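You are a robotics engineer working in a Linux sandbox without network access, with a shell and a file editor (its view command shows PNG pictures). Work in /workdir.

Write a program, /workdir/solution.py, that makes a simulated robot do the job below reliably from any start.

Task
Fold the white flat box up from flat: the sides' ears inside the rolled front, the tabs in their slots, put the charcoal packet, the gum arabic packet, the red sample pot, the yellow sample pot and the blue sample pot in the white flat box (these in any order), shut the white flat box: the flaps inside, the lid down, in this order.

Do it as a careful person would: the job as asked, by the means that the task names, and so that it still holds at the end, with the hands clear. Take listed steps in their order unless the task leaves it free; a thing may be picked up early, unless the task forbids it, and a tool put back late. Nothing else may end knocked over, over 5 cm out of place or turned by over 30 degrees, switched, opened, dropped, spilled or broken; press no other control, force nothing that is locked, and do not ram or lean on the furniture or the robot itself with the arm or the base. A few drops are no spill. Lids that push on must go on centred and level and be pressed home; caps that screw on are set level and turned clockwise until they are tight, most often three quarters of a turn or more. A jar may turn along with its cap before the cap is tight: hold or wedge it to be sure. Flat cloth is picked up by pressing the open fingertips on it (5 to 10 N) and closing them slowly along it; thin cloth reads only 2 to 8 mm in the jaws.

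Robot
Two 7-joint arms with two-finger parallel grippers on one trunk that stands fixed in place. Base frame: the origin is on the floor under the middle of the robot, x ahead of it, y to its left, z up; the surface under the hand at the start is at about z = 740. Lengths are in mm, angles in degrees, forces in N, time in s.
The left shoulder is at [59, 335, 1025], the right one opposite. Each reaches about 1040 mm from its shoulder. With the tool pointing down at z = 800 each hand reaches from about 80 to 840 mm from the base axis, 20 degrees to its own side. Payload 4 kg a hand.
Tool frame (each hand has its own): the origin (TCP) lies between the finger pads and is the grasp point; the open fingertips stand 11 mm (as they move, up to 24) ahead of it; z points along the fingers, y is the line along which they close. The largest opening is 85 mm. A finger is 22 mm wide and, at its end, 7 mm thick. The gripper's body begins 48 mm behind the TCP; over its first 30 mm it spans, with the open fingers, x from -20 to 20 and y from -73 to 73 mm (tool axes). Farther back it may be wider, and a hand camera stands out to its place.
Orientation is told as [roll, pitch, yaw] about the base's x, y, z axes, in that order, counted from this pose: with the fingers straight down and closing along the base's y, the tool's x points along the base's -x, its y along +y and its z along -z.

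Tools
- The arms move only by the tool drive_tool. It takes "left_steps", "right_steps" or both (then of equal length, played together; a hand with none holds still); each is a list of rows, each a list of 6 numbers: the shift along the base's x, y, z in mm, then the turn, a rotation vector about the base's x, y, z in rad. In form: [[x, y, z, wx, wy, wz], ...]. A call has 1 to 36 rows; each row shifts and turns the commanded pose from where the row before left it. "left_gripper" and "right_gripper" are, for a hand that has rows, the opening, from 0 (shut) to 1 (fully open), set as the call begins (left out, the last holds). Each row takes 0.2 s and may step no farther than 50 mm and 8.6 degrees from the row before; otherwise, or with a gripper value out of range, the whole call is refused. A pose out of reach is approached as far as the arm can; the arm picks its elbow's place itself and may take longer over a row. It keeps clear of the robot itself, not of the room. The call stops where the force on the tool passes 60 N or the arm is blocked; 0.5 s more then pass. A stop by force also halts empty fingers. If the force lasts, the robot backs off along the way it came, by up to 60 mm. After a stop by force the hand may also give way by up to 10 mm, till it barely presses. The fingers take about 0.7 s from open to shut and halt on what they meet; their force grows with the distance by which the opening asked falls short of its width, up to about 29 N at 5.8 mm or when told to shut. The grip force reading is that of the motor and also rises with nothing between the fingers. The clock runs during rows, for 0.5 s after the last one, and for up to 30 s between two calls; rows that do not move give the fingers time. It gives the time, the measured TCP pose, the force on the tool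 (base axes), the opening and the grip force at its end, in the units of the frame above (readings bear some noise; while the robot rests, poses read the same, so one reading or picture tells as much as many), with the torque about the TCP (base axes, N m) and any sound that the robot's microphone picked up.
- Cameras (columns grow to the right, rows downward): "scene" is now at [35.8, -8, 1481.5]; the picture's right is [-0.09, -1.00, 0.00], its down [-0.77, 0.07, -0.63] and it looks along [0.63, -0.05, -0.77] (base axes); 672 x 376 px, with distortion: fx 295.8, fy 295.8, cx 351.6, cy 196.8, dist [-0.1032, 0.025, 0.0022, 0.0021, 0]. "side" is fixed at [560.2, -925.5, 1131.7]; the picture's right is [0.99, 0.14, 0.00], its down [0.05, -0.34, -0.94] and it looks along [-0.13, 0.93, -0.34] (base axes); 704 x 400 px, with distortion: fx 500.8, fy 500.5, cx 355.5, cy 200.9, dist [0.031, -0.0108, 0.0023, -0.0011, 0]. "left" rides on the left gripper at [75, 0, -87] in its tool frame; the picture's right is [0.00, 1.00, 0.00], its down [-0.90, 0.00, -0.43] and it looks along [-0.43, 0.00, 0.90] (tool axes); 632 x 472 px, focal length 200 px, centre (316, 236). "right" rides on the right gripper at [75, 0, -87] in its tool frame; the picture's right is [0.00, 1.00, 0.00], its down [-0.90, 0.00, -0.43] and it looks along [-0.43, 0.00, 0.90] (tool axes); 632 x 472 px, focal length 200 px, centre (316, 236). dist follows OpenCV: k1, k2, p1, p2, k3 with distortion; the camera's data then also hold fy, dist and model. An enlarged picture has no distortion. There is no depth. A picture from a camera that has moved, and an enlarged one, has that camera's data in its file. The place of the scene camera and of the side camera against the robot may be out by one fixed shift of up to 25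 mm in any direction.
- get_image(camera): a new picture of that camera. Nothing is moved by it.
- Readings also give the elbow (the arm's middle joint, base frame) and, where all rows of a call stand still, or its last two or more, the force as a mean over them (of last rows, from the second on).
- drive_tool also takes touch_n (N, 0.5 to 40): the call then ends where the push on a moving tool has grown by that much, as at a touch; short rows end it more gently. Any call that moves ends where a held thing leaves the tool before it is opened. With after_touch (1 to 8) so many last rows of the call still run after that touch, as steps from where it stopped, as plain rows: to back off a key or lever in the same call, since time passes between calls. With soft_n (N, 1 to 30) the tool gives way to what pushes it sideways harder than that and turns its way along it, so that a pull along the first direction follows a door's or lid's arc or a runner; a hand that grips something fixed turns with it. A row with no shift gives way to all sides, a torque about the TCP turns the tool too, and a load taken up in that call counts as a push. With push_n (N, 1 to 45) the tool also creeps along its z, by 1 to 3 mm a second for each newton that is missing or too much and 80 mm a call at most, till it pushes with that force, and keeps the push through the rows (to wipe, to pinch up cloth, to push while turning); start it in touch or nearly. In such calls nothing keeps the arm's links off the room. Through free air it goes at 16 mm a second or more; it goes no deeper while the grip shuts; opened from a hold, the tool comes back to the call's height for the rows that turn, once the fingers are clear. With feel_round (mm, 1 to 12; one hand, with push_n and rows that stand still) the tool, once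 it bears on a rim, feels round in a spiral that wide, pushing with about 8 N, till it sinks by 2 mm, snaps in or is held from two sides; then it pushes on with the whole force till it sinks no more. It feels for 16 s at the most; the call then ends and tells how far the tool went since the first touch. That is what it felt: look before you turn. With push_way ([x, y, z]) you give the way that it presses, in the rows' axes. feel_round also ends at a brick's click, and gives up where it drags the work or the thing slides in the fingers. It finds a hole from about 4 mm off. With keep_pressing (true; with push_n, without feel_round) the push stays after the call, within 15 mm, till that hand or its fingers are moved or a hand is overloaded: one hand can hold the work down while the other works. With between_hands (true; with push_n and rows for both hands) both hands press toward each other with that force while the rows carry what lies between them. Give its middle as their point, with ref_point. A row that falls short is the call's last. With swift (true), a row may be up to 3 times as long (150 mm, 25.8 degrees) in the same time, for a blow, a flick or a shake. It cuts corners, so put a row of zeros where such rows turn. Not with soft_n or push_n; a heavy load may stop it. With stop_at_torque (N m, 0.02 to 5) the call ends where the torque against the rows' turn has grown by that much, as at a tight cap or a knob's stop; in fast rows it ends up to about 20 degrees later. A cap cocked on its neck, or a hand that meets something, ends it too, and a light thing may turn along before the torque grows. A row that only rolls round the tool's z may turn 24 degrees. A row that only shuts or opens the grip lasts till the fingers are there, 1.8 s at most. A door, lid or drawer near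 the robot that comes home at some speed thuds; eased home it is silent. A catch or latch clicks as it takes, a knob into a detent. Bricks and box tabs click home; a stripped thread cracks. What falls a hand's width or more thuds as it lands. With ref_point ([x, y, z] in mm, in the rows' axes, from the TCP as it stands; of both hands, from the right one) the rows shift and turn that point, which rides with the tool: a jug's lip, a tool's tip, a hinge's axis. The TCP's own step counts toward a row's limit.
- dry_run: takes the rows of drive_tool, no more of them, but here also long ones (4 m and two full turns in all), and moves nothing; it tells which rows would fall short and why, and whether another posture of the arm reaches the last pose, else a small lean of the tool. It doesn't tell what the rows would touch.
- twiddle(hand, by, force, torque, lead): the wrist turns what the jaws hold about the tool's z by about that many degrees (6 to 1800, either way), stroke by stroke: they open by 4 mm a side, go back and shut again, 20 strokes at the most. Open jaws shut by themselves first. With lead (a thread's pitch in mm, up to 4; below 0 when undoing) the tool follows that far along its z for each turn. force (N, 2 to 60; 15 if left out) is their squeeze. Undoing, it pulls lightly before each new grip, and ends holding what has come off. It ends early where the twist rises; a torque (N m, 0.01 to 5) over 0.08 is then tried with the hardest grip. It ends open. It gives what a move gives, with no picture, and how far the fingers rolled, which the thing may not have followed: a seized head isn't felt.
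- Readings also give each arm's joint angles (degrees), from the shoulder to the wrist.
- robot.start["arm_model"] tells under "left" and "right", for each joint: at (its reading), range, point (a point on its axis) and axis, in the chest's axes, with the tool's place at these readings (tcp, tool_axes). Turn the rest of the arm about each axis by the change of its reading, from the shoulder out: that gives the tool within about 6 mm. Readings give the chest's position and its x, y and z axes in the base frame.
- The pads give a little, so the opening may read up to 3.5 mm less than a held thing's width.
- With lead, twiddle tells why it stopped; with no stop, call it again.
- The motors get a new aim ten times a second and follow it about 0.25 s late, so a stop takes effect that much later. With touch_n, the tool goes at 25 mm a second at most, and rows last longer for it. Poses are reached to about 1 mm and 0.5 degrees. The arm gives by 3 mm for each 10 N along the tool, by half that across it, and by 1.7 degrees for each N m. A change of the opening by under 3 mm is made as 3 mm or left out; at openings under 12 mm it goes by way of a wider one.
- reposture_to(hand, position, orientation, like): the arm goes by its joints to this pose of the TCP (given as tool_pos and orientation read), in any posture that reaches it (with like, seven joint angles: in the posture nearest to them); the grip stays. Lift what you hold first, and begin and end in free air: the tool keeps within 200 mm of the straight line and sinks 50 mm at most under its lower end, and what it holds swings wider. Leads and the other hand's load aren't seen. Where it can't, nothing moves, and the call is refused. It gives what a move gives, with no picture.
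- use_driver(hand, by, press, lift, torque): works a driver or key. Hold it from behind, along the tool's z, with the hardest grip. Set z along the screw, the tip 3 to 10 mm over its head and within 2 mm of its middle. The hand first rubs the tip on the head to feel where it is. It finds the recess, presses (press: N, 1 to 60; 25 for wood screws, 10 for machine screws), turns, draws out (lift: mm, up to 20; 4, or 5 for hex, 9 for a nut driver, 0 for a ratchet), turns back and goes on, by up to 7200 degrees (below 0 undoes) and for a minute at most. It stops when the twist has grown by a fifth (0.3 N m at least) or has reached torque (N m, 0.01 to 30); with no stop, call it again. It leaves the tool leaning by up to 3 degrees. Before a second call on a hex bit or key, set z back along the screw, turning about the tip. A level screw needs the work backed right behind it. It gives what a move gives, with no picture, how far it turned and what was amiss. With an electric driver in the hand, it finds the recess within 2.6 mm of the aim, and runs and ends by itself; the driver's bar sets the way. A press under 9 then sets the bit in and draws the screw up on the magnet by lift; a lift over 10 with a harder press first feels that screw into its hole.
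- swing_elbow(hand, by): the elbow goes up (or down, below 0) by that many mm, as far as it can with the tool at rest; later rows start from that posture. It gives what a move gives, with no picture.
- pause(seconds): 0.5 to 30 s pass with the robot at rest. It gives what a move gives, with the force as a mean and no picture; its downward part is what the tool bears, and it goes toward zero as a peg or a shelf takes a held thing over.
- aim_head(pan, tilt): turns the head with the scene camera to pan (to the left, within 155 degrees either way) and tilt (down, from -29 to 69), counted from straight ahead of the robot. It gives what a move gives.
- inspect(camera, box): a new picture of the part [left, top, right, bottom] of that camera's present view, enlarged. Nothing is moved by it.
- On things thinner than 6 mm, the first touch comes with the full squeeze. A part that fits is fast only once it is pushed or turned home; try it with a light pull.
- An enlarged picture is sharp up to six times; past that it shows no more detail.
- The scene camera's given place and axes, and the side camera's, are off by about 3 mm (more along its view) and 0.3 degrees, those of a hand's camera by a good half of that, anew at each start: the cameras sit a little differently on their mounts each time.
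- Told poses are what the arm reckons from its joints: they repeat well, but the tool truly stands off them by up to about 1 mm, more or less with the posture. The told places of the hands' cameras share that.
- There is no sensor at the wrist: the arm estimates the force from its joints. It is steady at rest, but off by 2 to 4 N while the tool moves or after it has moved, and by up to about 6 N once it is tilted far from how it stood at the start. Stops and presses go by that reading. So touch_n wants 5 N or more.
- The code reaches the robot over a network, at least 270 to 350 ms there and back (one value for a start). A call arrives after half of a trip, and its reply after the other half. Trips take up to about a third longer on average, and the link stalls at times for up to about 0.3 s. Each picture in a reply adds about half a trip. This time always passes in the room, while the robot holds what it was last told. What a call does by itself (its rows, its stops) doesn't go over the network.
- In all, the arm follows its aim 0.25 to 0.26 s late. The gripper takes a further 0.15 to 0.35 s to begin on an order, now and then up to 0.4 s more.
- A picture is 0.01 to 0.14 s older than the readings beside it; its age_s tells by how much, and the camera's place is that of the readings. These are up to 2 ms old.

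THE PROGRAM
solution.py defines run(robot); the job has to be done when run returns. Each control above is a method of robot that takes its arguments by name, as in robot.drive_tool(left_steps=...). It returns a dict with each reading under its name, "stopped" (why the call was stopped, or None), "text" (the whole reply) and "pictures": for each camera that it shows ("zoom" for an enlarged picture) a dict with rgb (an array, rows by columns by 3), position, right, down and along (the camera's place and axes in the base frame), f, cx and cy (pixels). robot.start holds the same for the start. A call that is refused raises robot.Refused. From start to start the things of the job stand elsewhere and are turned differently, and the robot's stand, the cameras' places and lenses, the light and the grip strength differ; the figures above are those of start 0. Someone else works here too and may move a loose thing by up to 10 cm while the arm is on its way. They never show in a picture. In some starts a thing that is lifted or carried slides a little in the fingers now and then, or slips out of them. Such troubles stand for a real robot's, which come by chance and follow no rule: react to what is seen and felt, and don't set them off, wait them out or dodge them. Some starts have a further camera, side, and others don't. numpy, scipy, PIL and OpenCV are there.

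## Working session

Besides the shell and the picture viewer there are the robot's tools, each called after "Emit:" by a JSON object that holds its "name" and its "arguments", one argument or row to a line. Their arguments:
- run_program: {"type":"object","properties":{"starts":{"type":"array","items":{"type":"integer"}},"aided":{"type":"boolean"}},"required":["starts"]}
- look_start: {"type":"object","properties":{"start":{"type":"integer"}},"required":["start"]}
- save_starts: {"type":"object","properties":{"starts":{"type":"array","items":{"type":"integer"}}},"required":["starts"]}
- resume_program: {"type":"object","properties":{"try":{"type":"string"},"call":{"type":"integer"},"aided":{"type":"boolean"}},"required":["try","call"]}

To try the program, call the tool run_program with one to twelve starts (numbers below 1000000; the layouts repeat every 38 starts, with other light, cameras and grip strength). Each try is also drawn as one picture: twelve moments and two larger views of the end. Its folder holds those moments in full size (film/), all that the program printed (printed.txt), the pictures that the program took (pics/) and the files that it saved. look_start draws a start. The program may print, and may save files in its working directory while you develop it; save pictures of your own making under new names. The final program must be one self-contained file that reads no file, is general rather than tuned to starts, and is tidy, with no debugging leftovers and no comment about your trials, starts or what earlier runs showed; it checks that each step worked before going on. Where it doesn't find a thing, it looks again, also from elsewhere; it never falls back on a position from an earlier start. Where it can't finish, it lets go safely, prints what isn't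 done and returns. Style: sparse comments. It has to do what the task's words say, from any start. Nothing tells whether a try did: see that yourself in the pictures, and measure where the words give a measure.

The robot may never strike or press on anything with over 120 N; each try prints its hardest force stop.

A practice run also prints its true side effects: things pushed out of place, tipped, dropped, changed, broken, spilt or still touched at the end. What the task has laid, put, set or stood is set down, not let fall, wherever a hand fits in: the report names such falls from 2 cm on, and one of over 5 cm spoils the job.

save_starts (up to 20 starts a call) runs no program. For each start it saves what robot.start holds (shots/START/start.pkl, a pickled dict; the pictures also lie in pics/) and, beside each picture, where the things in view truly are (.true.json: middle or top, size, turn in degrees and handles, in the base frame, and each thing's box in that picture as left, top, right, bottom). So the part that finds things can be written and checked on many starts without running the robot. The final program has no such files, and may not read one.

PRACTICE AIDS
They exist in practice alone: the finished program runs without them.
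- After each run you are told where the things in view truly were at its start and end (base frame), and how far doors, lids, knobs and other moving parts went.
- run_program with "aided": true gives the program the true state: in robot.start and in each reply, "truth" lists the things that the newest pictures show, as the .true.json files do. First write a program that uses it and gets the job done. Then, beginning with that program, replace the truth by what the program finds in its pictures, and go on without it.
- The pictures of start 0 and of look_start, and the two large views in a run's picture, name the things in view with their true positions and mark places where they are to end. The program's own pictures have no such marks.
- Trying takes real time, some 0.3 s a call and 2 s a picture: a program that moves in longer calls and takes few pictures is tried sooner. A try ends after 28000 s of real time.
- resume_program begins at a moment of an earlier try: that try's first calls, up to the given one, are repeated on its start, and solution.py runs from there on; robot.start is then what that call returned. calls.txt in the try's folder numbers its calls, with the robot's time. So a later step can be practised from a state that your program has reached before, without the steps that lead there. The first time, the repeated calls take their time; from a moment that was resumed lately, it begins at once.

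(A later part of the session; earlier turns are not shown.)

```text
The box is folded, packed and shut.

start 90: the program ran to its end; ended at 656 s after 320 calls; force stops 0; side effects: none; picture: runs/080_start90/film.png
truly, at the start (base frame, mm): white flat box middle [636.0, 26.0, 741.0], turned 166.0 degrees; charcoal packet middle [663.0, -372.0, 757.0], turned -45.0 degrees; white flat box inside top [636.0, 25.0, 743.0], turned 166.0 degrees; gum arabic packet middle [589.0, -446.0, 758.0], turned -45.0 degrees; sample pot middle [628.0, 461.0, 763.0], turned -26.0 degrees; sample pot middle [593.0, 390.0, 763.0], turned -26.0 degrees; sample pot middle [557.0, 318.0, 763.0], turned -26.0 degrees; jar board middle [593.0, 390.0, 744.0], turned -26.0 degrees; white flat box right front ear middle [550.0, 153.0, 741.0], turned to -0.0 degrees (shut 90.0, open 0.0); white flat box inner wall middle [675.0, 181.0, 741.0], turned to -0.0 degrees (shut 90.0, open 0.0); white flat box right lid wing middle [487.0, -145.0, 741.0], turned to 0.0 degrees (shut 90.0, open 0.0); white flat box lid middle [589.0, -167.0, 741.0], turned to 0.0 degrees (shut 90.0, open 0.0); white flat box wall top middle [668.0, 154.0, 741.0], turned to -0.0 degrees (shut 90.0, open 0.0); white flat box right back ear middle [501.0, -45.0, 741.0], turned to 0.0 degrees (shut 90.0, open 0.0); white flat box lid flap middle [567.0, -257.0, 741.0], turned to 0.0 degrees (shut 90.0, open 0.0); white flat box front wall middle [661.0, 126.0, 741.0], turned to -0.0 degrees (shut 90.0, open 0.0)
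truly, at the end (base frame, mm): white flat box middle [560.0, 53.0, 741.0], turned -179.0 degrees; charcoal packet middle [535.0, 78.0, 752.0], turned 1.0 degrees; white flat box inside top [560.0, 51.0, 743.0], turned -179.0 degrees; gum arabic packet middle [605.0, 19.0, 753.0], turned -90.0 degrees; sample pot middle [556.0, 26.0, 758.0], turned -39.0 degrees; sample pot middle [617.0, 78.0, 758.0], turned -32.0 degrees; sample pot middle [507.0, 25.0, 758.0], turned -24.0 degrees; white flat box wall top middle [560.0, 126.0, 792.0], turned to 94.3 degrees (shut 90.0, open 0.0); jar board middle [593.0, 390.0, 744.0], turned -26.0 degrees; white flat box front wall middle [560.0, 130.0, 767.0], turned to 89.5 degrees (shut 90.0, open 0.0); white flat box inner wall middle [560.0, 123.0, 767.0], turned to 84.9 degrees (shut 90.0, open 0.0); white flat box lid flap middle [560.0, 118.0, 765.0], turned to 90.3 degrees (shut 90.0, open 0.0); white flat box right front ear middle [500.0, 126.0, 767.0], turned to 89.6 degrees (shut 90.0, open 0.0); white flat box left front ear middle [620.0, 127.0, 767.0], turned to 89.6 degrees (shut 90.0, open 0.0); white flat box back wall middle [561.0, -24.0, 767.0], turned to 90.5 degrees (shut 90.0, open 0.0); white flat box lid middle [561.0, 48.0, 789.0], turned to 92.2 degrees (shut 90.0, open 0.0)
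truly, parts that move: white flat box right front ear turns from 90 (shut) to 0 (open) degrees: -0 at the start, -75.2 to 158.8 on the way, 89.6 at the end; white flat box inner wall turns from 90 (shut) to 0 (open) degrees: -0 at the start, -1.3 to 108 on the way, 84.9 at the end; white flat box right lid wing turns from 90 (shut) to 0 (open) degrees: 0 at the start, 0 to 103 on the way, 87.9 at the end; white flat box lid turns from 90 (shut) to 0 (open) degrees: 0 at the start, -2.6 to 92.2 on the way, 92.2 at the end; white flat box wall top turns from 90 (shut) to 0 (open) degrees: -0 at the start, -0 to 120.5 on the way, 94.3 at the end; white flat box right back ear turns from 90 (shut) to 0 (open) degrees: 0 at the start, -75.2 to 159.8 on the way, 86.8 at the end; white flat box lid flap turns from 90 (shut) to 0 (open) degrees: 0 at the start, 0 to 170.5 on the way, 90.3 at the end; white flat box front wall turns from 90 (shut) to 0 (open) degrees: -0 at the start, -0 to 90.8 on the way, 89.5 at the end
The box is folded, packed and shut.

start 91: the program ran to its end; ended at 657 s after 334 calls; force stops 0; side effects: none; picture: runs/080_start91/film.png
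truly, at the start (base frame, mm): white flat box middle [550.0, -16.0, 741.0], turned -179.0 degrees; charcoal packet middle [603.0, -403.0, 757.0], turned -92.0 degrees; white flat box inside top [550.0, -18.0, 743.0], turned -179.0 degrees; gum arabic packet middle [498.0, -399.0, 758.0], turned -92.0 degrees; sample pot middle [634.0, 295.0, 763.0], turned -90.0 degrees; sample pot middle [554.0, 295.0, 763.0], turned -90.0 degrees; sample pot middle [474.0, 294.0, 763.0], turned -90.0 degrees; jar board middle [554.0, 295.0, 744.0], turned -90.0 degrees; white flat box right lid wing middle [449.0, -220.0, 741.0], turned to 0.0 degrees (shut 90.0, open 0.0); white flat box lid middle [553.0, -215.0, 741.0], turned to 0.0 degrees (shut 90.0, open 0.0); white flat box lid flap middle [555.0, -308.0, 741.0], turned to 0.0 degrees (shut 90.0, open 0.0); white flat box back wall middle [552.0, -118.0, 741.0], turned to -0.0 degrees (shut 90.0, open 0.0); white flat box inner wall middle [547.0, 144.0, 741.0], turned to -0.0 degrees (shut 90.0, open 0.0); white flat box right back ear middle [437.0, -120.0, 741.0], turned to 0.0 degrees (shut 90.0, open 0.0); white flat box wall top middle [547.0, 115.0, 741.0], turned to -0.0 degrees (shut 90.0, open 0.0); white flat box left lid wing middle [657.0, -217.0, 741.0], turned to 0.0 degrees (shut 90.0, open 0.0)
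truly, at the end (base frame, mm): white flat box middle [523.0, 15.0, 741.0], turned -177.0 degrees; charcoal packet middle [497.0, 41.0, 752.0], turned 3.0 degrees; white flat box inside top [523.0, 14.0, 743.0], turned -177.0 degrees; gum arabic packet middle [569.0, -15.0, 753.0], turned -87.0 degrees; sample pot middle [520.0, -12.0, 758.0], turned -82.0 degrees; sample pot middle [578.0, 41.0, 758.0], turned -82.0 degrees; sample pot middle [470.0, -14.0, 758.0], turned -82.0 degrees; jar board middle [554.0, 295.0, 744.0], turned -90.0 degrees; white flat box wall top middle [520.0, 89.0, 792.0], turned to 94.1 degrees (shut 90.0, open 0.0); white flat box front wall middle [520.0, 92.0, 767.0], turned to 89.5 degrees (shut 90.0, open 0.0); white flat box inner wall middle [520.0, 85.0, 767.0], turned to 85.1 degrees (shut 90.0, open 0.0); white flat box lid flap middle [520.0, 81.0, 765.0], turned to 89.9 degrees (shut 90.0, open 0.0); white flat box right front ear middle [460.0, 86.0, 767.0], turned to 89.6 degrees (shut 90.0, open 0.0); white flat box left front ear middle [580.0, 91.0, 767.0], turned to 89.6 degrees (shut 90.0, open 0.0); white flat box back wall middle [527.0, -61.0, 767.0], turned to 90.5 degrees (shut 90.0, open 0.0); white flat box lid middle [524.0, 11.0, 789.0], turned to 92.2 degrees (shut 90.0, open 0.0)
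truly, parts that move: white flat box right lid wing turns from 90 (shut) to 0 (open) degrees: 0 at the start, 0 to 103.2 on the way, 87.9 at the end; white flat box lid turns from 90 (shut) to 0 (open) degrees: 0 at the start, -2.6 to 92.2 on the way, 92.2 at the end; white flat box lid flap turns from 90 (shut) to 0 (open) degrees: 0 at the start, 0 to 170.1 on the way, 89.9 at the end; white flat box back wall turns from 90 (shut) to 0 (open) degrees: -0 at the start, -1.6 to 90.5 on the way, 90.5 at the end; white flat box inner wall turns from 90 (shut) to 0 (open) degrees: -0 at the start, -1.2 to 109.3 on the way, 85.1 at the end; white flat box right back ear turns from 90 (shut) to 0 (open) degrees: 0 at the start, -42.5 to 159.9 on the way, 88.3 at the end; white flat box wall top turns from 90 (shut) to 0 (open) degrees: -0 at the start, -0 to 121.4 on the way, 94.1 at the end; white flat box left lid wing turns from 90 (shut) to 0 (open) degrees: 0 at the start, 0 to 172 on the way, 91.7 at the end
The box is folded, packed and shut.

start 92: the program ran to its end; ended at 671 s after 333 calls; force stops 0; side effects: none; picture: runs/080_start92/film.png
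truly, at the start (base frame, mm): white flat box middle [644.0, 84.0, 741.0], turned 180.0 degrees; charcoal packet middle [675.0, -295.0, 757.0], turned -89.0 degrees; white flat box inside top [644.0, 82.0, 743.0], turned 180.0 degrees; gum arabic packet middle [570.0, -297.0, 758.0], turned -89.0 degrees; sample pot middle [751.0, 459.0, 763.0], turned -49.0 degrees; sample pot middle [690.0, 407.0, 763.0], turned -49.0 degrees; sample pot middle [629.0, 354.0, 763.0], turned -49.0 degrees; white flat box right lid wing middle [538.0, -117.0, 741.0], turned to 0.0 degrees (shut 90.0, open 0.0); white flat box right back ear middle [528.0, -17.0, 741.0], turned to 0.0 degrees (shut 90.0, open 0.0); white flat box right front ear middle [530.0, 188.0, 741.0], turned to -0.0 degrees (shut 90.0, open 0.0); jar board middle [690.0, 407.0, 744.0], turned -49.0 degrees; white flat box inner wall middle [645.0, 244.0, 741.0], turned to -0.0 degrees (shut 90.0, open 0.0); white flat box wall top middle [645.0, 215.0, 741.0], turned to -0.0 degrees (shut 90.0, open 0.0); white flat box lid middle [642.0, -115.0, 741.0], turned to 0.0 degrees (shut 90.0, open 0.0); white flat box front wall middle [645.0, 186.0, 741.0], turned to -0.0 degrees (shut 90.0, open 0.0); white flat box right side middle [529.0, 85.0, 741.0], turned to 0.0 degrees (shut 90.0, open 0.0)
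truly, at the end (base frame, mm): white flat box middle [561.0, 98.0, 741.0], turned -165.0 degrees; charcoal packet middle [529.0, 116.0, 752.0], turned 15.0 degrees; white flat box inside top [561.0, 96.0, 743.0], turned -165.0 degrees; gum arabic packet middle [612.0, 79.0, 753.0], turned -76.0 degrees; sample pot middle [561.0, 72.0, 758.0], turned -46.0 degrees; sample pot middle [607.0, 135.0, 758.0], turned -43.0 degrees; sample pot middle [513.0, 59.0, 758.0], turned -37.0 degrees; white flat box wall top middle [542.0, 169.0, 792.0], turned to 93.8 degrees (shut 90.0, open 0.0); white flat box front wall middle [541.0, 172.0, 767.0], turned to 89.5 degrees (shut 90.0, open 0.0); white flat box inner wall middle [543.0, 165.0, 767.0], turned to 85.4 degrees (shut 90.0, open 0.0); white flat box lid flap middle [544.0, 162.0, 765.0], turned to 89.0 degrees (shut 90.0, open 0.0); white flat box right front ear middle [484.0, 154.0, 767.0], turned to 89.6 degrees (shut 90.0, open 0.0); white flat box left front ear middle [599.0, 184.0, 767.0], turned to 89.6 degrees (shut 90.0, open 0.0); white flat box back wall middle [580.0, 24.0, 767.0], turned to 90.5 degrees (shut 90.0, open 0.0); jar board middle [690.0, 409.0, 744.0], turned -50.0 degrees; white flat box lid middle [562.0, 94.0, 789.0], turned to 92.2 degrees (shut 90.0, open 0.0)
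truly, parts that move: white flat box right lid wing turns from 90 (shut) to 0 (open) degrees: 0 at the start, 0 to 102.1 on the way, 87.9 at the end; white flat box right back ear turns from 90 (shut) to 0 (open) degrees: 0 at the start, -37.3 to 159.2 on the way, 86.1 at the end; white flat box right front ear turns from 90 (shut) to 0 (open) degrees: -0 at the start, -37.3 to 158.2 on the way, 89.6 at the end; white flat box inner wall turns from 90 (shut) to 0 (open) degrees: -0 at the start, -1.2 to 109.2 on the way, 85.4 at the end; white flat box wall top turns from 90 (shut) to 0 (open) degrees: -0 at the start, -0 to 121.3 on the way, 93.8 at the end; white flat box lid turns from 90 (shut) to 0 (open) degrees: 0 at the start, -1.3 to 92.2 on the way, 92.2 at the end; white flat box front wall turns from 90 (shut) to 0 (open) degrees: -0 at the start, -0 to 91.5 on the way, 89.5 at the end; white flat box right side turns from 90 (shut) to 0 (open) degrees: 0 at the start, 0 to 150 on the way, 89.7 at the end
The box is folded, packed and shut.

start 93: the program ran to its end; ended at 658 s after 331 calls; force stops 0; side effects: none; picture: runs/080_start93/film.png
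truly, at the start (base frame, mm): white flat box middle [595.0, 141.0, 741.0], turned -172.0 degrees; charcoal packet middle [644.0, -244.0, 757.0], turned -90.0 degrees; white flat box inside top [595.0, 139.0, 743.0], turned -172.0 degrees; gum arabic packet middle [539.0, -244.0, 758.0], turned -90.0 degrees; sample pot middle [731.0, 457.0, 763.0], turned -77.0 degrees; sample pot middle [653.0, 439.0, 763.0], turned -77.0 degrees; sample pot middle [575.0, 421.0, 763.0], turned -77.0 degrees; white flat box inner wall middle [573.0, 299.0, 741.0], turned to -0.0 degrees (shut 90.0, open 0.0); white flat box wall top middle [577.0, 271.0, 741.0], turned to -0.0 degrees (shut 90.0, open 0.0); jar board middle [653.0, 439.0, 744.0], turned -77.0 degrees; white flat box front wall middle [581.0, 242.0, 741.0], turned to -0.0 degrees (shut 90.0, open 0.0); white flat box right front ear middle [467.0, 227.0, 741.0], turned to -0.0 degrees (shut 90.0, open 0.0); white flat box right lid wing middle [519.0, -74.0, 741.0], turned to 0.0 degrees (shut 90.0, open 0.0); white flat box right back ear middle [495.0, 24.0, 741.0], turned to 0.0 degrees (shut 90.0, open 0.0); white flat box left front ear middle [694.0, 257.0, 741.0], turned to -0.0 degrees (shut 90.0, open 0.0); white flat box lid middle [621.0, -57.0, 741.0], turned to 0.0 degrees (shut 90.0, open 0.0)
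truly, at the end (base frame, mm): white flat box middle [512.0, 154.0, 741.0], turned -163.0 degrees; charcoal packet middle [480.0, 173.0, 752.0], turned 17.0 degrees; white flat box inside top [512.0, 152.0, 743.0], turned -163.0 degrees; gum arabic packet middle [562.0, 138.0, 753.0], turned -73.0 degrees; sample pot middle [514.0, 129.0, 758.0], turned -71.0 degrees; sample pot middle [558.0, 195.0, 758.0], turned -70.0 degrees; sample pot middle [467.0, 114.0, 758.0], turned -70.0 degrees; white flat box wall top middle [491.0, 224.0, 792.0], turned to 93.5 degrees (shut 90.0, open 0.0); white flat box front wall middle [490.0, 228.0, 767.0], turned to 89.5 degrees (shut 90.0, open 0.0); white flat box inner wall middle [492.0, 221.0, 767.0], turned to 85.7 degrees (shut 90.0, open 0.0); white flat box lid flap middle [493.0, 217.0, 765.0], turned to 90.9 degrees (shut 90.0, open 0.0); white flat box right front ear middle [433.0, 207.0, 767.0], turned to 89.6 degrees (shut 90.0, open 0.0); white flat box left front ear middle [548.0, 242.0, 767.0], turned to 89.6 degrees (shut 90.0, open 0.0); white flat box back wall middle [534.0, 81.0, 767.0], turned to 90.5 degrees (shut 90.0, open 0.0); white flat box lid middle [513.0, 150.0, 789.0], turned to 92.2 degrees (shut 90.0, open 0.0); white flat box right back ear middle [475.0, 66.0, 767.0], turned to 90.0 degrees (shut 90.0, open 0.0)
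truly, parts that move: white flat box inner wall turns from 90 (shut) to 0 (open) degrees: -0 at the start, -1.3 to 108.2 on the way, 85.7 at the end; white flat box wall top turns from 90 (shut) to 0 (open) degrees: -0 at the start, -0.1 to 118.3 on the way, 93.5 at the end; white flat box front wall turns from 90 (shut) to 0 (open) degrees: -0 at the start, -0 to 90.8 on the way, 89.5 at the end; white flat box right front ear turns from 90 (shut) to 0 (open) degrees: -0 at the start, -38.7 to 158.3 on the way, 89.6 at the end; white flat box right lid wing turns from 90 (shut) to 0 (open) degrees: 0 at the start, 0 to 101.9 on the way, 87.9 at the end; white flat box right back ear turns from 90 (shut) to 0 (open) degrees: 0 at the start, -38.7 to 160.2 on the way, 90 at the end; white flat box left front ear turns from 90 (shut) to 0 (open) degrees: -0 at the start, -53.6 to 158.7 on the way, 89.6 at the end; white flat box lid turns from 90 (shut) to 0 (open) degrees: 0 at the start, -0.7 to 92.2 on the way, 92.2 at the end
The box is folded, packed and shut.

start 94: the program ran to its end; ended at 655 s after 319 calls; force stops 0; side effects: none; picture: runs/080_start94/film.png
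truly, at the start (base frame, mm): white flat box middle [546.0, 148.0, 741.0], turned 164.0 degrees; charcoal packet middle [665.0, -288.0, 757.0], turned -74.0 degrees; white flat box inside top [546.0, 147.0, 743.0], turned 164.0 degrees; gum arabic packet middle [564.0, -318.0, 758.0], turned -74.0 degrees; sample pot middle [644.0, 562.0, 763.0], turned -30.0 degrees; sample pot middle [604.0, 493.0, 763.0], turned -30.0 degrees; sample pot middle [564.0, 424.0, 763.0], turned -30.0 degrees; white flat box right front ear middle [465.0, 279.0, 741.0], turned to -0.0 degrees (shut 90.0, open 0.0); white flat box inner wall middle [591.0, 302.0, 741.0], turned to -0.0 degrees (shut 90.0, open 0.0); white flat box wall top middle [583.0, 274.0, 741.0], turned to -0.0 degrees (shut 90.0, open 0.0); jar board middle [604.0, 493.0, 744.0], turned -30.0 degrees; white flat box front wall middle [575.0, 247.0, 741.0], turned to -0.0 degrees (shut 90.0, open 0.0); white flat box right lid wing middle [390.0, -17.0, 741.0], turned to 0.0 degrees (shut 90.0, open 0.0); white flat box right side middle [436.0, 181.0, 741.0], turned to 0.0 degrees (shut 90.0, open 0.0); white flat box right back ear middle [408.0, 83.0, 741.0], turned to 0.0 degrees (shut 90.0, open 0.0); white flat box lid middle [490.0, -43.0, 741.0], turned to 0.0 degrees (shut 90.0, open 0.0)
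truly, at the end (base frame, mm): white flat box middle [537.0, 147.0, 741.0], turned 177.0 degrees; charcoal packet middle [512.0, 175.0, 752.0], turned -3.0 degrees; white flat box inside top [537.0, 146.0, 743.0], turned 177.0 degrees; gum arabic packet middle [579.0, 114.0, 753.0], turned -93.0 degrees; sample pot middle [530.0, 123.0, 758.0], turned -55.0 degrees; sample pot middle [593.0, 171.0, 758.0], turned -50.0 degrees; sample pot middle [481.0, 125.0, 758.0], turned -44.0 degrees; white flat box wall top middle [541.0, 221.0, 792.0], turned to 93.5 degrees (shut 90.0, open 0.0); white flat box front wall middle [541.0, 224.0, 767.0], turned to 89.5 degrees (shut 90.0, open 0.0); jar board middle [604.0, 493.0, 744.0], turned -30.0 degrees; white flat box inner wall middle [541.0, 217.0, 767.0], turned to 85.7 degrees (shut 90.0, open 0.0); white flat box right front ear middle [481.0, 224.0, 767.0], turned to 89.6 degrees (shut 90.0, open 0.0); white flat box lid flap middle [541.0, 212.0, 765.0], turned to 91.7 degrees (shut 90.0, open 0.0); white flat box left front ear middle [601.0, 218.0, 767.0], turned to 89.6 degrees (shut 90.0, open 0.0); white flat box back wall middle [533.0, 71.0, 767.0], turned to 90.5 degrees (shut 90.0, open 0.0); white flat box lid middle [537.0, 143.0, 789.0], turned to 92.2 degrees (shut 90.0, open 0.0)
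truly, parts that move: white flat box right front ear turns from 90 (shut) to 0 (open) degrees: -0 at the start, -45.1 to 158.1 on the way, 89.6 at the end; white flat box inner wall turns from 90 (shut) to 0 (open) degrees: -0 at the start, -1.3 to 108.7 on the way, 85.7 at the end; white flat box wall top turns from 90 (shut) to 0 (open) degrees: -0 at the start, -0.1 to 119 on the way, 93.5 at the end; white flat box front wall turns from 90 (shut) to 0 (open) degrees: -0 at the start, -0.1 to 90.8 on the way, 89.5 at the end; white flat box right lid wing turns from 90 (shut) to 0 (open) degrees: 0 at the start, 0 to 102.4 on the way, 87.9 at the end; white flat box right side turns from 90 (shut) to 0 (open) degrees: 0 at the start, 0 to 151.3 on the way, 89.7 at the end; white flat box right back ear turns from 90 (shut) to 0 (open) degrees: 0 at the start, -45.1 to 159.5 on the way, 87 at the end; white flat box lid turns from 90 (shut) to 0 (open) degrees: 0 at the start, -2.6 to 92.2 on the way, 92.2 at the end
The box is folded, packed and shut.

start 95: the program ran to its end; ended at 676 s after 338 calls; force stops 0; side effects: none; picture: runs/080_start95/film.png
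truly, at the start (base frame, mm): white flat box middle [646.0, 153.0, 741.0], turned 154.0 degrees; charcoal packet middle [693.0, -307.0, 757.0], turned -88.0 degrees; white flat box inside top [645.0, 151.0, 743.0], turned 154.0 degrees; gum arabic packet middle [588.0, -311.0, 758.0], turned -88.0 degrees; sample pot middle [743.0, 431.0, 763.0], turned -91.0 degrees; sample pot middle [663.0, 432.0, 763.0], turned -91.0 degrees; sample pot middle [583.0, 432.0, 763.0], turned -91.0 degrees; white flat box lid flap middle [517.0, -109.0, 741.0], turned to 0.0 degrees (shut 90.0, open 0.0); white flat box right lid wing middle [463.0, 17.0, 741.0], turned to 0.0 degrees (shut 90.0, open 0.0); white flat box lid middle [558.0, -26.0, 741.0], turned to 0.0 degrees (shut 90.0, open 0.0); white flat box right front ear middle [588.0, 295.0, 741.0], turned to -0.0 degrees (shut 90.0, open 0.0); white flat box right side middle [543.0, 203.0, 741.0], turned to 0.0 degrees (shut 90.0, open 0.0); white flat box right back ear middle [498.0, 112.0, 741.0], turned to 0.0 degrees (shut 90.0, open 0.0); white flat box left lid wing middle [649.0, -75.0, 741.0], turned to 0.0 degrees (shut 90.0, open 0.0); white flat box back wall middle [600.0, 61.0, 741.0], turned to -0.0 degrees (shut 90.0, open 0.0); jar board middle [663.0, 432.0, 744.0], turned -91.0 degrees
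truly, at the end (base frame, mm): white flat box middle [562.0, 93.0, 741.0], turned -165.0 degrees; charcoal packet middle [532.0, 110.0, 752.0], turned 15.0 degrees; white flat box inside top [563.0, 92.0, 743.0], turned -165.0 degrees; gum arabic packet middle [612.0, 75.0, 753.0], turned -75.0 degrees; sample pot middle [563.0, 66.0, 758.0], turned -84.0 degrees; sample pot middle [608.0, 131.0, 758.0], turned -86.0 degrees; sample pot middle [514.0, 53.0, 758.0], turned -87.0 degrees; white flat box wall top middle [543.0, 165.0, 792.0], turned to 93.0 degrees (shut 90.0, open 0.0); white flat box front wall middle [543.0, 168.0, 767.0], turned to 89.5 degrees (shut 90.0, open 0.0); white flat box inner wall middle [544.0, 161.0, 767.0], turned to 86.2 degrees (shut 90.0, open 0.0); white flat box lid flap middle [546.0, 157.0, 765.0], turned to 90.6 degrees (shut 90.0, open 0.0); white flat box right front ear middle [486.0, 149.0, 767.0], turned to 89.6 degrees (shut 90.0, open 0.0); white flat box left front ear middle [601.0, 180.0, 767.0], turned to 89.6 degrees (shut 90.0, open 0.0); jar board middle [663.0, 432.0, 744.0], turned -91.0 degrees; white flat box back wall middle [582.0, 20.0, 767.0], turned to 90.5 degrees (shut 90.0, open 0.0); white flat box lid middle [563.0, 89.0, 789.0], turned to 92.2 degrees (shut 90.0, open 0.0)
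truly, parts that move: white flat box lid flap turns from 90 (shut) to 0 (open) degrees: 0 at the start, 0 to 170.8 on the way, 90.6 at the end; white flat box right lid wing turns from 90 (shut) to 0 (open) degrees: 0 at the start, 0 to 101.7 on the way, 87.9 at the end; white flat box lid turns from 90 (shut) to 0 (open) degrees: 0 at the start, -2.6 to 92.2 on the way, 92.2 at the end; white flat box right front ear turns from 90 (shut) to 0 (open) degrees: -0 at the start, -76.3 to 158.5 on the way, 89.6 at the end; white flat box right side turns from 90 (shut) to 0 (open) degrees: 0 at the start, 0 to 160.6 on the way, 89.7 at the end; white flat box right back ear turns from 90 (shut) to 0 (open) degrees: 0 at the start, -76.3 to 161 on the way, 87.4 at the end; white flat box left lid wing turns from 90 (shut) to 0 (open) degrees: 0 at the start, 0 to 172 on the way, 91.6 at the end; white flat box back wall turns from 90 (shut) to 0 (open) degrees: -0 at the start, -2.3 to 90.5 on the way, 90.5 at the end
The box is folded, packed and shut.

start 96: the program ran to its end; ended at 661 s after 329 calls; force stops 0; side effects: none; picture: runs/080_start96/film.png
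truly, at the start (base frame, mm): white flat box middle [600.0, 70.0, 741.0], turned -153.0 degrees; charcoal packet middle [582.0, -302.0, 757.0], turned -81.0 degrees; white flat box inside top [601.0, 69.0, 743.0], turned -153.0 degrees; gum arabic packet middle [479.0, -320.0, 758.0], turned -81.0 degrees; sample pot middle [636.0, 384.0, 763.0], turned -95.0 degrees; sample pot middle [557.0, 391.0, 763.0], turned -95.0 degrees; sample pot middle [477.0, 398.0, 763.0], turned -95.0 degrees; white flat box right back ear middle [545.0, -73.0, 741.0], turned to 0.0 degrees (shut 90.0, open 0.0); white flat box right lid wing middle [600.0, -158.0, 741.0], turned to 0.0 degrees (shut 90.0, open 0.0); white flat box right side middle [498.0, 18.0, 741.0], turned to 0.0 degrees (shut 90.0, open 0.0); goods board middle [528.0, -311.0, 744.0], turned -81.0 degrees; white flat box lid middle [691.0, -108.0, 741.0], turned to 0.0 degrees (shut 90.0, open 0.0); white flat box back wall middle [647.0, -21.0, 741.0], turned to -0.0 degrees (shut 90.0, open 0.0); white flat box lid flap middle [733.0, -190.0, 741.0], turned to 0.0 degrees (shut 90.0, open 0.0); jar board middle [557.0, 391.0, 744.0], turned -95.0 degrees; white flat box inner wall middle [528.0, 212.0, 741.0], turned to -0.0 degrees (shut 90.0, open 0.0)
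truly, at the end (base frame, mm): white flat box middle [491.0, 149.0, 741.0], turned -172.0 degrees; charcoal packet middle [463.0, 170.0, 752.0], turned 8.0 degrees; white flat box inside top [491.0, 147.0, 743.0], turned -172.0 degrees; gum arabic packet middle [538.0, 122.0, 753.0], turned -82.0 degrees; sample pot middle [488.0, 122.0, 758.0], turned -92.0 degrees; sample pot middle [543.0, 181.0, 758.0], turned -94.0 degrees; sample pot middle [440.0, 117.0, 758.0], turned -96.0 degrees; jar board middle [557.0, 391.0, 744.0], turned -95.0 degrees; white flat box wall top middle [481.0, 221.0, 792.0], turned to 93.9 degrees (shut 90.0, open 0.0); white flat box front wall middle [481.0, 225.0, 767.0], turned to 89.5 degrees (shut 90.0, open 0.0); white flat box inner wall middle [482.0, 218.0, 767.0], turned to 85.3 degrees (shut 90.0, open 0.0); white flat box lid flap middle [482.0, 214.0, 765.0], turned to 89.8 degrees (shut 90.0, open 0.0); white flat box right front ear middle [422.0, 213.0, 767.0], turned to 89.6 degrees (shut 90.0, open 0.0); white flat box left front ear middle [540.0, 229.0, 767.0], turned to 89.6 degrees (shut 90.0, open 0.0); white flat box back wall middle [501.0, 73.0, 767.0], turned to 90.5 degrees (shut 90.0, open 0.0); white flat box lid middle [491.0, 144.0, 789.0], turned to 92.2 degrees (shut 90.0, open 0.0)
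truly, parts that move: white flat box right back ear turns from 90 (shut) to 0 (open) degrees: 0 at the start, -35.2 to 158.1 on the way, 86 at the end; white flat box right lid wing turns from 90 (shut) to 0 (open) degrees: 0 at the start, 0 to 102.3 on the way, 87.9 at the end; white flat box right side turns from 90 (shut) to 0 (open) degrees: 0 at the start, 0 to 149.5 on the way, 89.7 at the end; white flat box lid turns from 90 (shut) to 0 (open) degrees: 0 at the start, -2.6 to 92.2 on the way, 92.2 at the end; white flat box back wall turns from 90 (shut) to 0 (open) degrees: -0 at the start, -0.7 to 90.5 on the way, 90.5 at the end; white flat box lid flap turns from 90 (shut) to 0 (open) degrees: 0 at the start, 0 to 169.8 on the way, 89.8 at the end; white flat box inner wall turns from 90 (shut) to 0 (open) degrees: -0 at the start, -0.2 to 107.8 on the way, 85.3 at the end; white flat box front wall turns from 90 (shut) to 0 (open) degrees: -0 at the start, -0 to 91.3 on the way, 89.5 at the end
The box is folded, packed and shut.

start 97: the program ran to its end; ended at 654 s after 324 calls; force stops 0; side effects: none; picture: runs/080_start97/film.png
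truly, at the start (base frame, mm): white flat box middle [522.0, 98.0, 741.0], turned -179.0 degrees; charcoal packet middle [519.0, -320.0, 757.0], turned -46.0 degrees; white flat box inside top [522.0, 96.0, 743.0], turned -179.0 degrees; gum arabic packet middle [443.0, -392.0, 758.0], turned -46.0 degrees; sample pot middle [621.0, 390.0, 763.0], turned -93.0 degrees; sample pot middle [541.0, 393.0, 763.0], turned -93.0 degrees; sample pot middle [461.0, 397.0, 763.0], turned -93.0 degrees; white flat box lid flap middle [526.0, -193.0, 741.0], turned to 0.0 degrees (shut 90.0, open 0.0); white flat box lid middle [524.0, -101.0, 741.0], turned to 0.0 degrees (shut 90.0, open 0.0); white flat box right lid wing middle [421.0, -106.0, 741.0], turned to 0.0 degrees (shut 90.0, open 0.0); white flat box left lid wing middle [628.0, -103.0, 741.0], turned to 0.0 degrees (shut 90.0, open 0.0); white flat box inner wall middle [519.0, 258.0, 741.0], turned to -0.0 degrees (shut 90.0, open 0.0); white flat box back wall middle [523.0, -4.0, 741.0], turned to -0.0 degrees (shut 90.0, open 0.0); white flat box wall top middle [520.0, 229.0, 741.0], turned to -0.0 degrees (shut 90.0, open 0.0); white flat box front wall middle [520.0, 200.0, 741.0], turned to -0.0 degrees (shut 90.0, open 0.0); white flat box right front ear middle [406.0, 199.0, 741.0], turned to -0.0 degrees (shut 90.0, open 0.0)
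truly, at the end (base frame, mm): white flat box middle [522.0, 104.0, 741.0], turned -177.0 degrees; charcoal packet middle [495.0, 132.0, 752.0], turned 3.0 degrees; white flat box inside top [523.0, 103.0, 743.0], turned -177.0 degrees; gum arabic packet middle [568.0, 76.0, 753.0], turned -87.0 degrees; sample pot middle [517.0, 79.0, 758.0], turned -96.0 degrees; sample pot middle [576.0, 133.0, 758.0], turned -97.0 degrees; sample pot middle [469.0, 77.0, 758.0], turned -99.0 degrees; jar board middle [541.0, 393.0, 744.0], turned -93.0 degrees; white flat box wall top middle [518.0, 178.0, 792.0], turned to 94.3 degrees (shut 90.0, open 0.0); white flat box front wall middle [518.0, 181.0, 767.0], turned to 89.5 degrees (shut 90.0, open 0.0); white flat box inner wall middle [519.0, 174.0, 767.0], turned to 84.9 degrees (shut 90.0, open 0.0); white flat box right front ear middle [459.0, 174.0, 767.0], turned to 89.6 degrees (shut 90.0, open 0.0); white flat box lid flap middle [519.0, 169.0, 765.0], turned to 92.0 degrees (shut 90.0, open 0.0); white flat box left front ear middle [578.0, 181.0, 767.0], turned to 89.6 degrees (shut 90.0, open 0.0); white flat box back wall middle [527.0, 28.0, 767.0], turned to 90.5 degrees (shut 90.0, open 0.0); white flat box lid middle [523.0, 100.0, 789.0], turned to 92.2 degrees (shut 90.0, open 0.0)
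truly, parts that move: white flat box lid flap turns from 90 (shut) to 0 (open) degrees: 0 at the start, 0 to 172 on the way, 92 at the end; white flat box lid turns from 90 (shut) to 0 (open) degrees: 0 at the start, -0.6 to 92.2 on the way, 92.2 at the end; white flat box right lid wing turns from 90 (shut) to 0 (open) degrees: 0 at the start, 0 to 102.8 on the way, 87.9 at the end; white flat box left lid wing turns from 90 (shut) to 0 (open) degrees: 0 at the start, 0 to 172 on the way, 91.9 at the end; white flat box inner wall turns from 90 (shut) to 0 (open) degrees: -0 at the start, -1.2 to 108.2 on the way, 84.9 at the end; white flat box back wall turns from 90 (shut) to 0 (open) degrees: -0 at the start, -2.2 to 90.5 on the way, 90.5 at the end; white flat box wall top turns from 90 (shut) to 0 (open) degrees: -0 at the start, -0.1 to 121 on the way, 94.3 at the end; white flat box front wall turns from 90 (shut) to 0 (open) degrees: -0 at the start, -0.1 to 90.8 on the way, 89.5 at the end
The box is folded, packed and shut.

start 98: the program ran to its end; ended at 644 s after 340 calls; force stops 0; side effects: none; picture: runs/080_start98/film.png
truly, at the start (base frame, mm): white flat box middle [533.0, 33.0, 741.0], turned 150.0 degrees; charcoal packet middle [561.0, -457.0, 757.0], turned -143.0 degrees; white flat box inside top [532.0, 31.0, 743.0], turned 150.0 degrees; gum arabic packet middle [498.0, -373.0, 758.0], turned -143.0 degrees; sample pot middle [609.0, 355.0, 763.0], turned -82.0 degrees; sample pot middle [529.0, 344.0, 763.0], turned -82.0 degrees; sample pot middle [450.0, 333.0, 763.0], turned -82.0 degrees; white flat box left lid wing middle [521.0, -194.0, 741.0], turned to 0.0 degrees (shut 90.0, open 0.0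); white flat box left back ear middle [581.0, -113.0, 741.0], turned to 0.0 degrees (shut 90.0, open 0.0); white flat box lid middle [433.0, -139.0, 741.0], turned to 0.0 degrees (shut 90.0, open 0.0); white flat box lid flap middle [386.0, -219.0, 741.0], turned to 0.0 degrees (shut 90.0, open 0.0); goods board middle [528.0, -413.0, 744.0], turned -143.0 degrees; white flat box back wall middle [482.0, -55.0, 741.0], turned to -0.0 degrees (shut 90.0, open 0.0); white flat box right front ear middle [486.0, 179.0, 741.0], turned to -0.0 degrees (shut 90.0, open 0.0); white flat box left side middle [632.0, -25.0, 741.0], turned to 0.0 degrees (shut 90.0, open 0.0); white flat box right side middle [434.0, 91.0, 741.0], turned to 0.0 degrees (shut 90.0, open 0.0)
truly, at the end (base frame, mm): white flat box middle [547.0, 35.0, 741.0], turned 180.0 degrees; charcoal packet middle [524.0, 60.0, 752.0], turned 180.0 degrees; white flat box inside top [547.0, 33.0, 743.0], turned 180.0 degrees; gum arabic packet middle [589.0, 3.0, 753.0], turned 90.0 degrees; sample pot middle [542.0, 8.0, 758.0], turned -84.0 degrees; sample pot middle [602.0, 58.0, 758.0], turned -82.0 degrees; sample pot middle [492.0, 8.0, 758.0], turned 1.0 degrees; jar board middle [529.0, 344.0, 744.0], turned -82.0 degrees; white flat box wall top middle [547.0, 108.0, 792.0], turned to 91.1 degrees (shut 90.0, open 0.0); white flat box front wall middle [547.0, 112.0, 767.0], turned to 89.4 degrees (shut 90.0, open 0.0); white flat box inner wall middle [547.0, 105.0, 767.0], turned to 88.1 degrees (shut 90.0, open 0.0); white flat box lid flap middle [547.0, 100.0, 765.0], turned to 90.4 degrees (shut 90.0, open 0.0); white flat box right front ear middle [487.0, 108.0, 767.0], turned to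 89.6 degrees (shut 90.0, open 0.0); white flat box left front ear middle [607.0, 108.0, 767.0], turned to 89.6 degrees (shut 90.0, open 0.0); white flat box back wall middle [547.0, -42.0, 767.0], turned to 90.5 degrees (shut 90.0, open 0.0); white flat box lid middle [547.0, 30.0, 789.0], turned to 92.2 degrees (shut 90.0, open 0.0)
truly, parts that move: white flat box left lid wing turns from 90 (shut) to 0 (open) degrees: 0 at the start, 0 to 172 on the way, 91.4 at the end; white flat box left back ear turns from 90 (shut) to 0 (open) degrees: 0 at the start, -54.5 to 160.7 on the way, 89.6 at the end; white flat box lid turns from 90 (shut) to 0 (open) degrees: 0 at the start, -2.6 to 92.2 on the way, 92.2 at the end; white flat box lid flap turns from 90 (shut) to 0 (open) degrees: 0 at the start, 0 to 171.5 on the way, 90.4 at the end; white flat box back wall turns from 90 (shut) to 0 (open) degrees: -0 at the start, -1.2 to 90.5 on the way, 90.5 at the end; white flat box right front ear turns from 90 (shut) to 0 (open) degrees: -0 at the start, -50.1 to 158.8 on the way, 89.6 at the end; white flat box left side turns from 90 (shut) to 0 (open) degrees: 0 at the start, 0 to 154.9 on the way, 89.5 at the end; white flat box right side turns from 90 (shut) to 0 (open) degrees: 0 at the start, 0 to 153.7 on the way, 89.5 at the end
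put the blue sample pot in the box: it slipped out of the fingers
The box is folded, packed and shut.
```

```bash
cd /workdir; rm -rf dev/src_v3; cp -r src dev/src_v3; cp solution.py dev/solution_v3.py; cat src/a_base.py src/b_see.py src/c_arms.py src/d_sight.py src/e_plan.py src/f_job.py | cmp - solution.py && echo "solution.py is the clean build"; ls runs | tail -14; ls runs/080_start98 runs/080_start98/film; cat runs/080_start98/printed.txt; grep -n -i "left the tool\|thud\|stopp" runs/080_start98/calls.txt | head -20
```

```text
solution.py is the clean build
078_start85
079_start85
080_start85
080_start88
080_start89
080_start90
080_start91
080_start92
080_start93
080_start94
080_start95
080_start96
080_start97
080_start98
runs/080_start98:
calls.txt
film
film.png
pics
printed.txt
solution.py

runs/080_start98/film:
00_0s.png
01_30s.png
02_56s.png
03_82s.png
04_104s.png
05_155s.png
06_196s.png
07_272s.png
08_345s.png
09_426s.png
10_587s.png
11_644s.png
put the blue sample pot in the box: it slipped out of the fingers
The box is folded, packed and shut.
```

View /workdir/runs/080_start98/film.png

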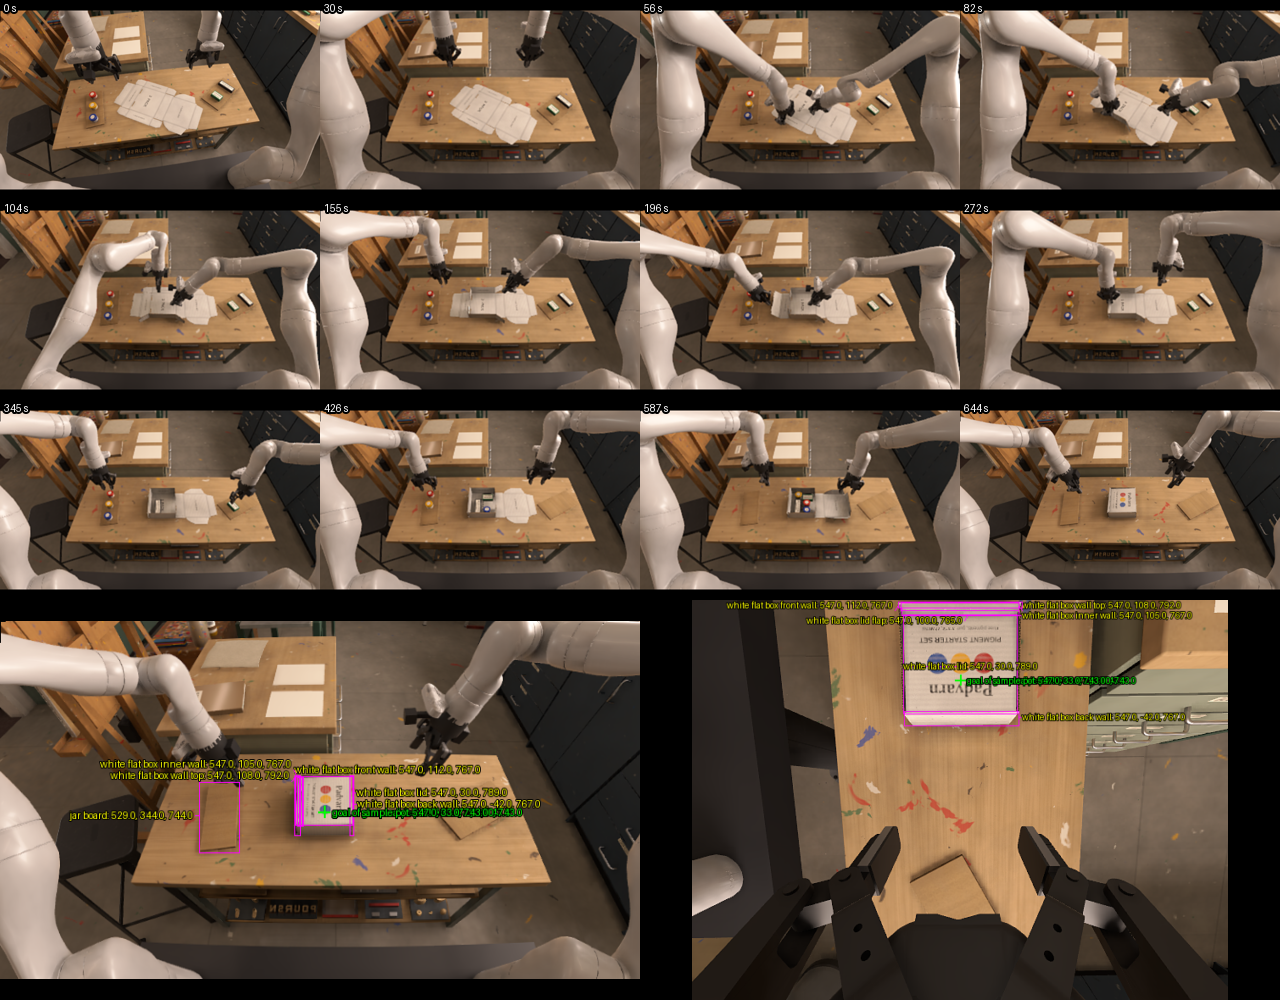

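```bash
cd /workdir; sed -n 205,250p runs/080_start98/calls.txt | cut -c1-170; ls runs/080_start98/pics | grep png | sed -n 60,110p | tr '\n' ' '
python3 - <<'EOF'
from PIL import Image, ImageDraw
import glob
ds=sorted(glob.glob('/workdir/runs/080_start*'))
W,H=400,300
m=Image.new('RGB',(W*4,H*3))
for k,d in enumerate(ds):
    p=sorted(glob.glob(d+'/pics/*_right.png'))[-1]
    im=Image.open(p).convert('RGB')
    im=im.crop((166,0,466,225)).resize((W,H),Image.LANCZOS)
    ImageDraw.Draw(im).text((4,4),d[-7:],fill=(255,255,0))
    m.paste(im,((k%4)*W,(k//4)*H))
m.save('/tmp/ends_v3.png')
EOF
```

```text
205 384.6 s drive_tool
206 386.6 s drive_tool
207 387.8 s drive_tool
208 389.6 s drive_tool
209 390.6 s drive_tool
210 390.9 s inspect
211 393.5 s drive_tool
212 393.8 s get_image
213 394.3 s inspect
214 397.5 s drive_tool
215 397.8 s get_image
216 399.7 s drive_tool
217 400.0 s get_image
218 402.9 s drive_tool
219 405.1 s drive_tool
220 406.5 s drive_tool
221 410.3 s drive_tool
222 414.1 s drive_tool
223 415.9 s drive_tool
224 417.7 s drive_tool
225 419.1 s drive_tool
226 419.4 s get_image
227 419.8 s inspect
228 423.6 s drive_tool
229 423.9 s get_image
230 425.8 s drive_tool
231 426.1 s get_image
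232 429.4 s drive_tool
233 431.4 s drive_tool
234 432.8 s drive_tool
235 435.6 s drive_tool
236 439.4 s drive_tool
237 441.2 s drive_tool
238 443.1 s drive_tool
239 444.5 s drive_tool
240 444.8 s get_image
241 445.3 s inspect
242 448.1 s drive_tool
243 448.4 s get_image
244 450.3 s drive_tool
245 450.6 s get_image
246 453.0 s drive_tool
247 455.2 s drive_tool
248 456.6 s drive_tool
249 459.4 s drive_tool
250 463.1 s drive_tool
250_zoom.png 252_left.png 254_left.png 264_left.png 265_zoom.png 267_left.png 270_left.png 279_left.png 280_zoom.png 282_left.png 285_left.png 294_left.png 300_zoom.png 305_zoom.png 316_zoom.png 317_right.png 321_zoom.png 326_zoom.png 337_zoom.png 338_right.png 343_zoom.png 348_zoom.png 358_zoom.png 359_right.png 364_zoom.png 368_zoom.png 385_zoom.png 386_right.png 
```

View /tmp/ends_v3.png

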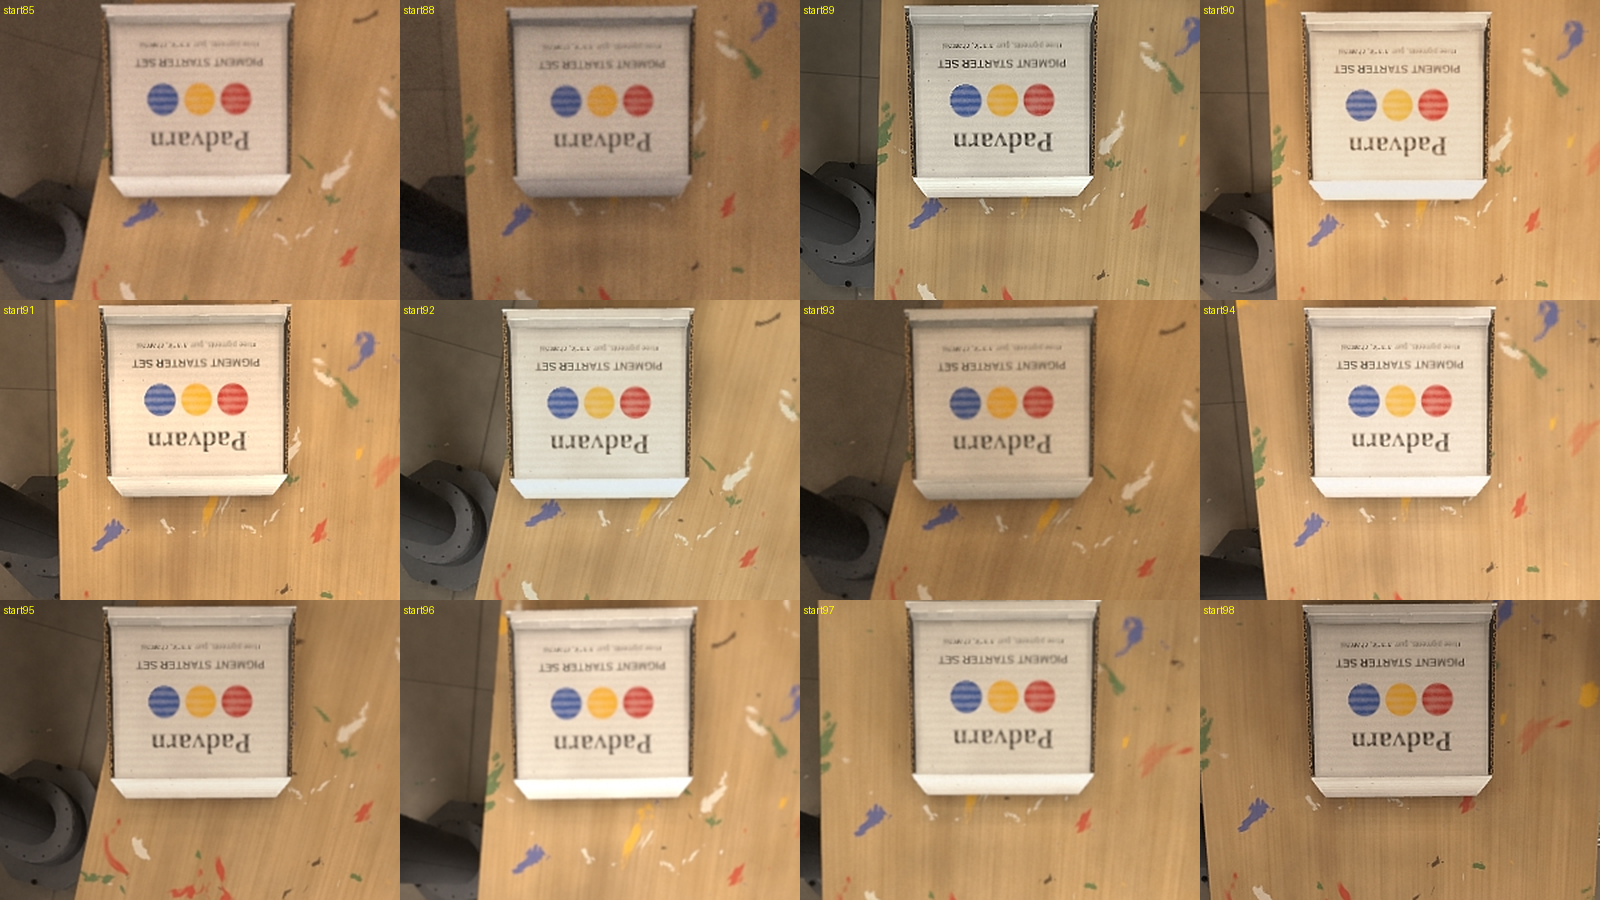

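```bash
cd /workdir; ls runs/080_start98/pics | grep png | sed -n 44,62p | tr '\n' ' '; sed -n 192,206p runs/080_start98/calls.txt
python3 - <<'EOF'
from PIL import Image, ImageDraw
import glob,os
ps=sorted(glob.glob('/workdir/runs/080_start98/pics/*.png'))
ps=[p for p in ps if 226<=int(os.path.basename(p)[:3])<=266][:9]
W,H=480,358
m=Image.new('RGB',(W*3,H*3))
for k,p in enumerate(ps):
    im=Image.open(p).convert('RGB').resize((W,H),Image.LANCZOS)
    ImageDraw.Draw(im).text((4,4),os.path.basename(p),fill=(255,255,0))
    m.paste(im,((k%3)*W,(k//3)*H))
m.save('/tmp/slip98.png')
EOF
```

```text
191_right.png 197_zoom.png 199_right.png 201_right.png 203_right.png 213_right.png 214_zoom.png 216_right.png 218_right.png 220_right.png 231_right.png 233_zoom.png 235_left.png 237_left.png 247_zoom.png 249_left.png 250_zoom.png 252_left.png 254_left.png 192 361.6 s drive_tool
193 363.4 s drive_tool
194 364.9 s drive_tool
195 365.2 s get_image
196 371.8 s reposture_to
197 372.1 s inspect
198 374.1 s drive_tool
199 374.4 s get_image
200 376.3 s drive_tool
201 376.6 s get_image
202 379.2 s drive_tool
203 381.2 s drive_tool
204 382.6 s drive_tool
205 384.6 s drive_tool
206 386.6 s drive_tool
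```

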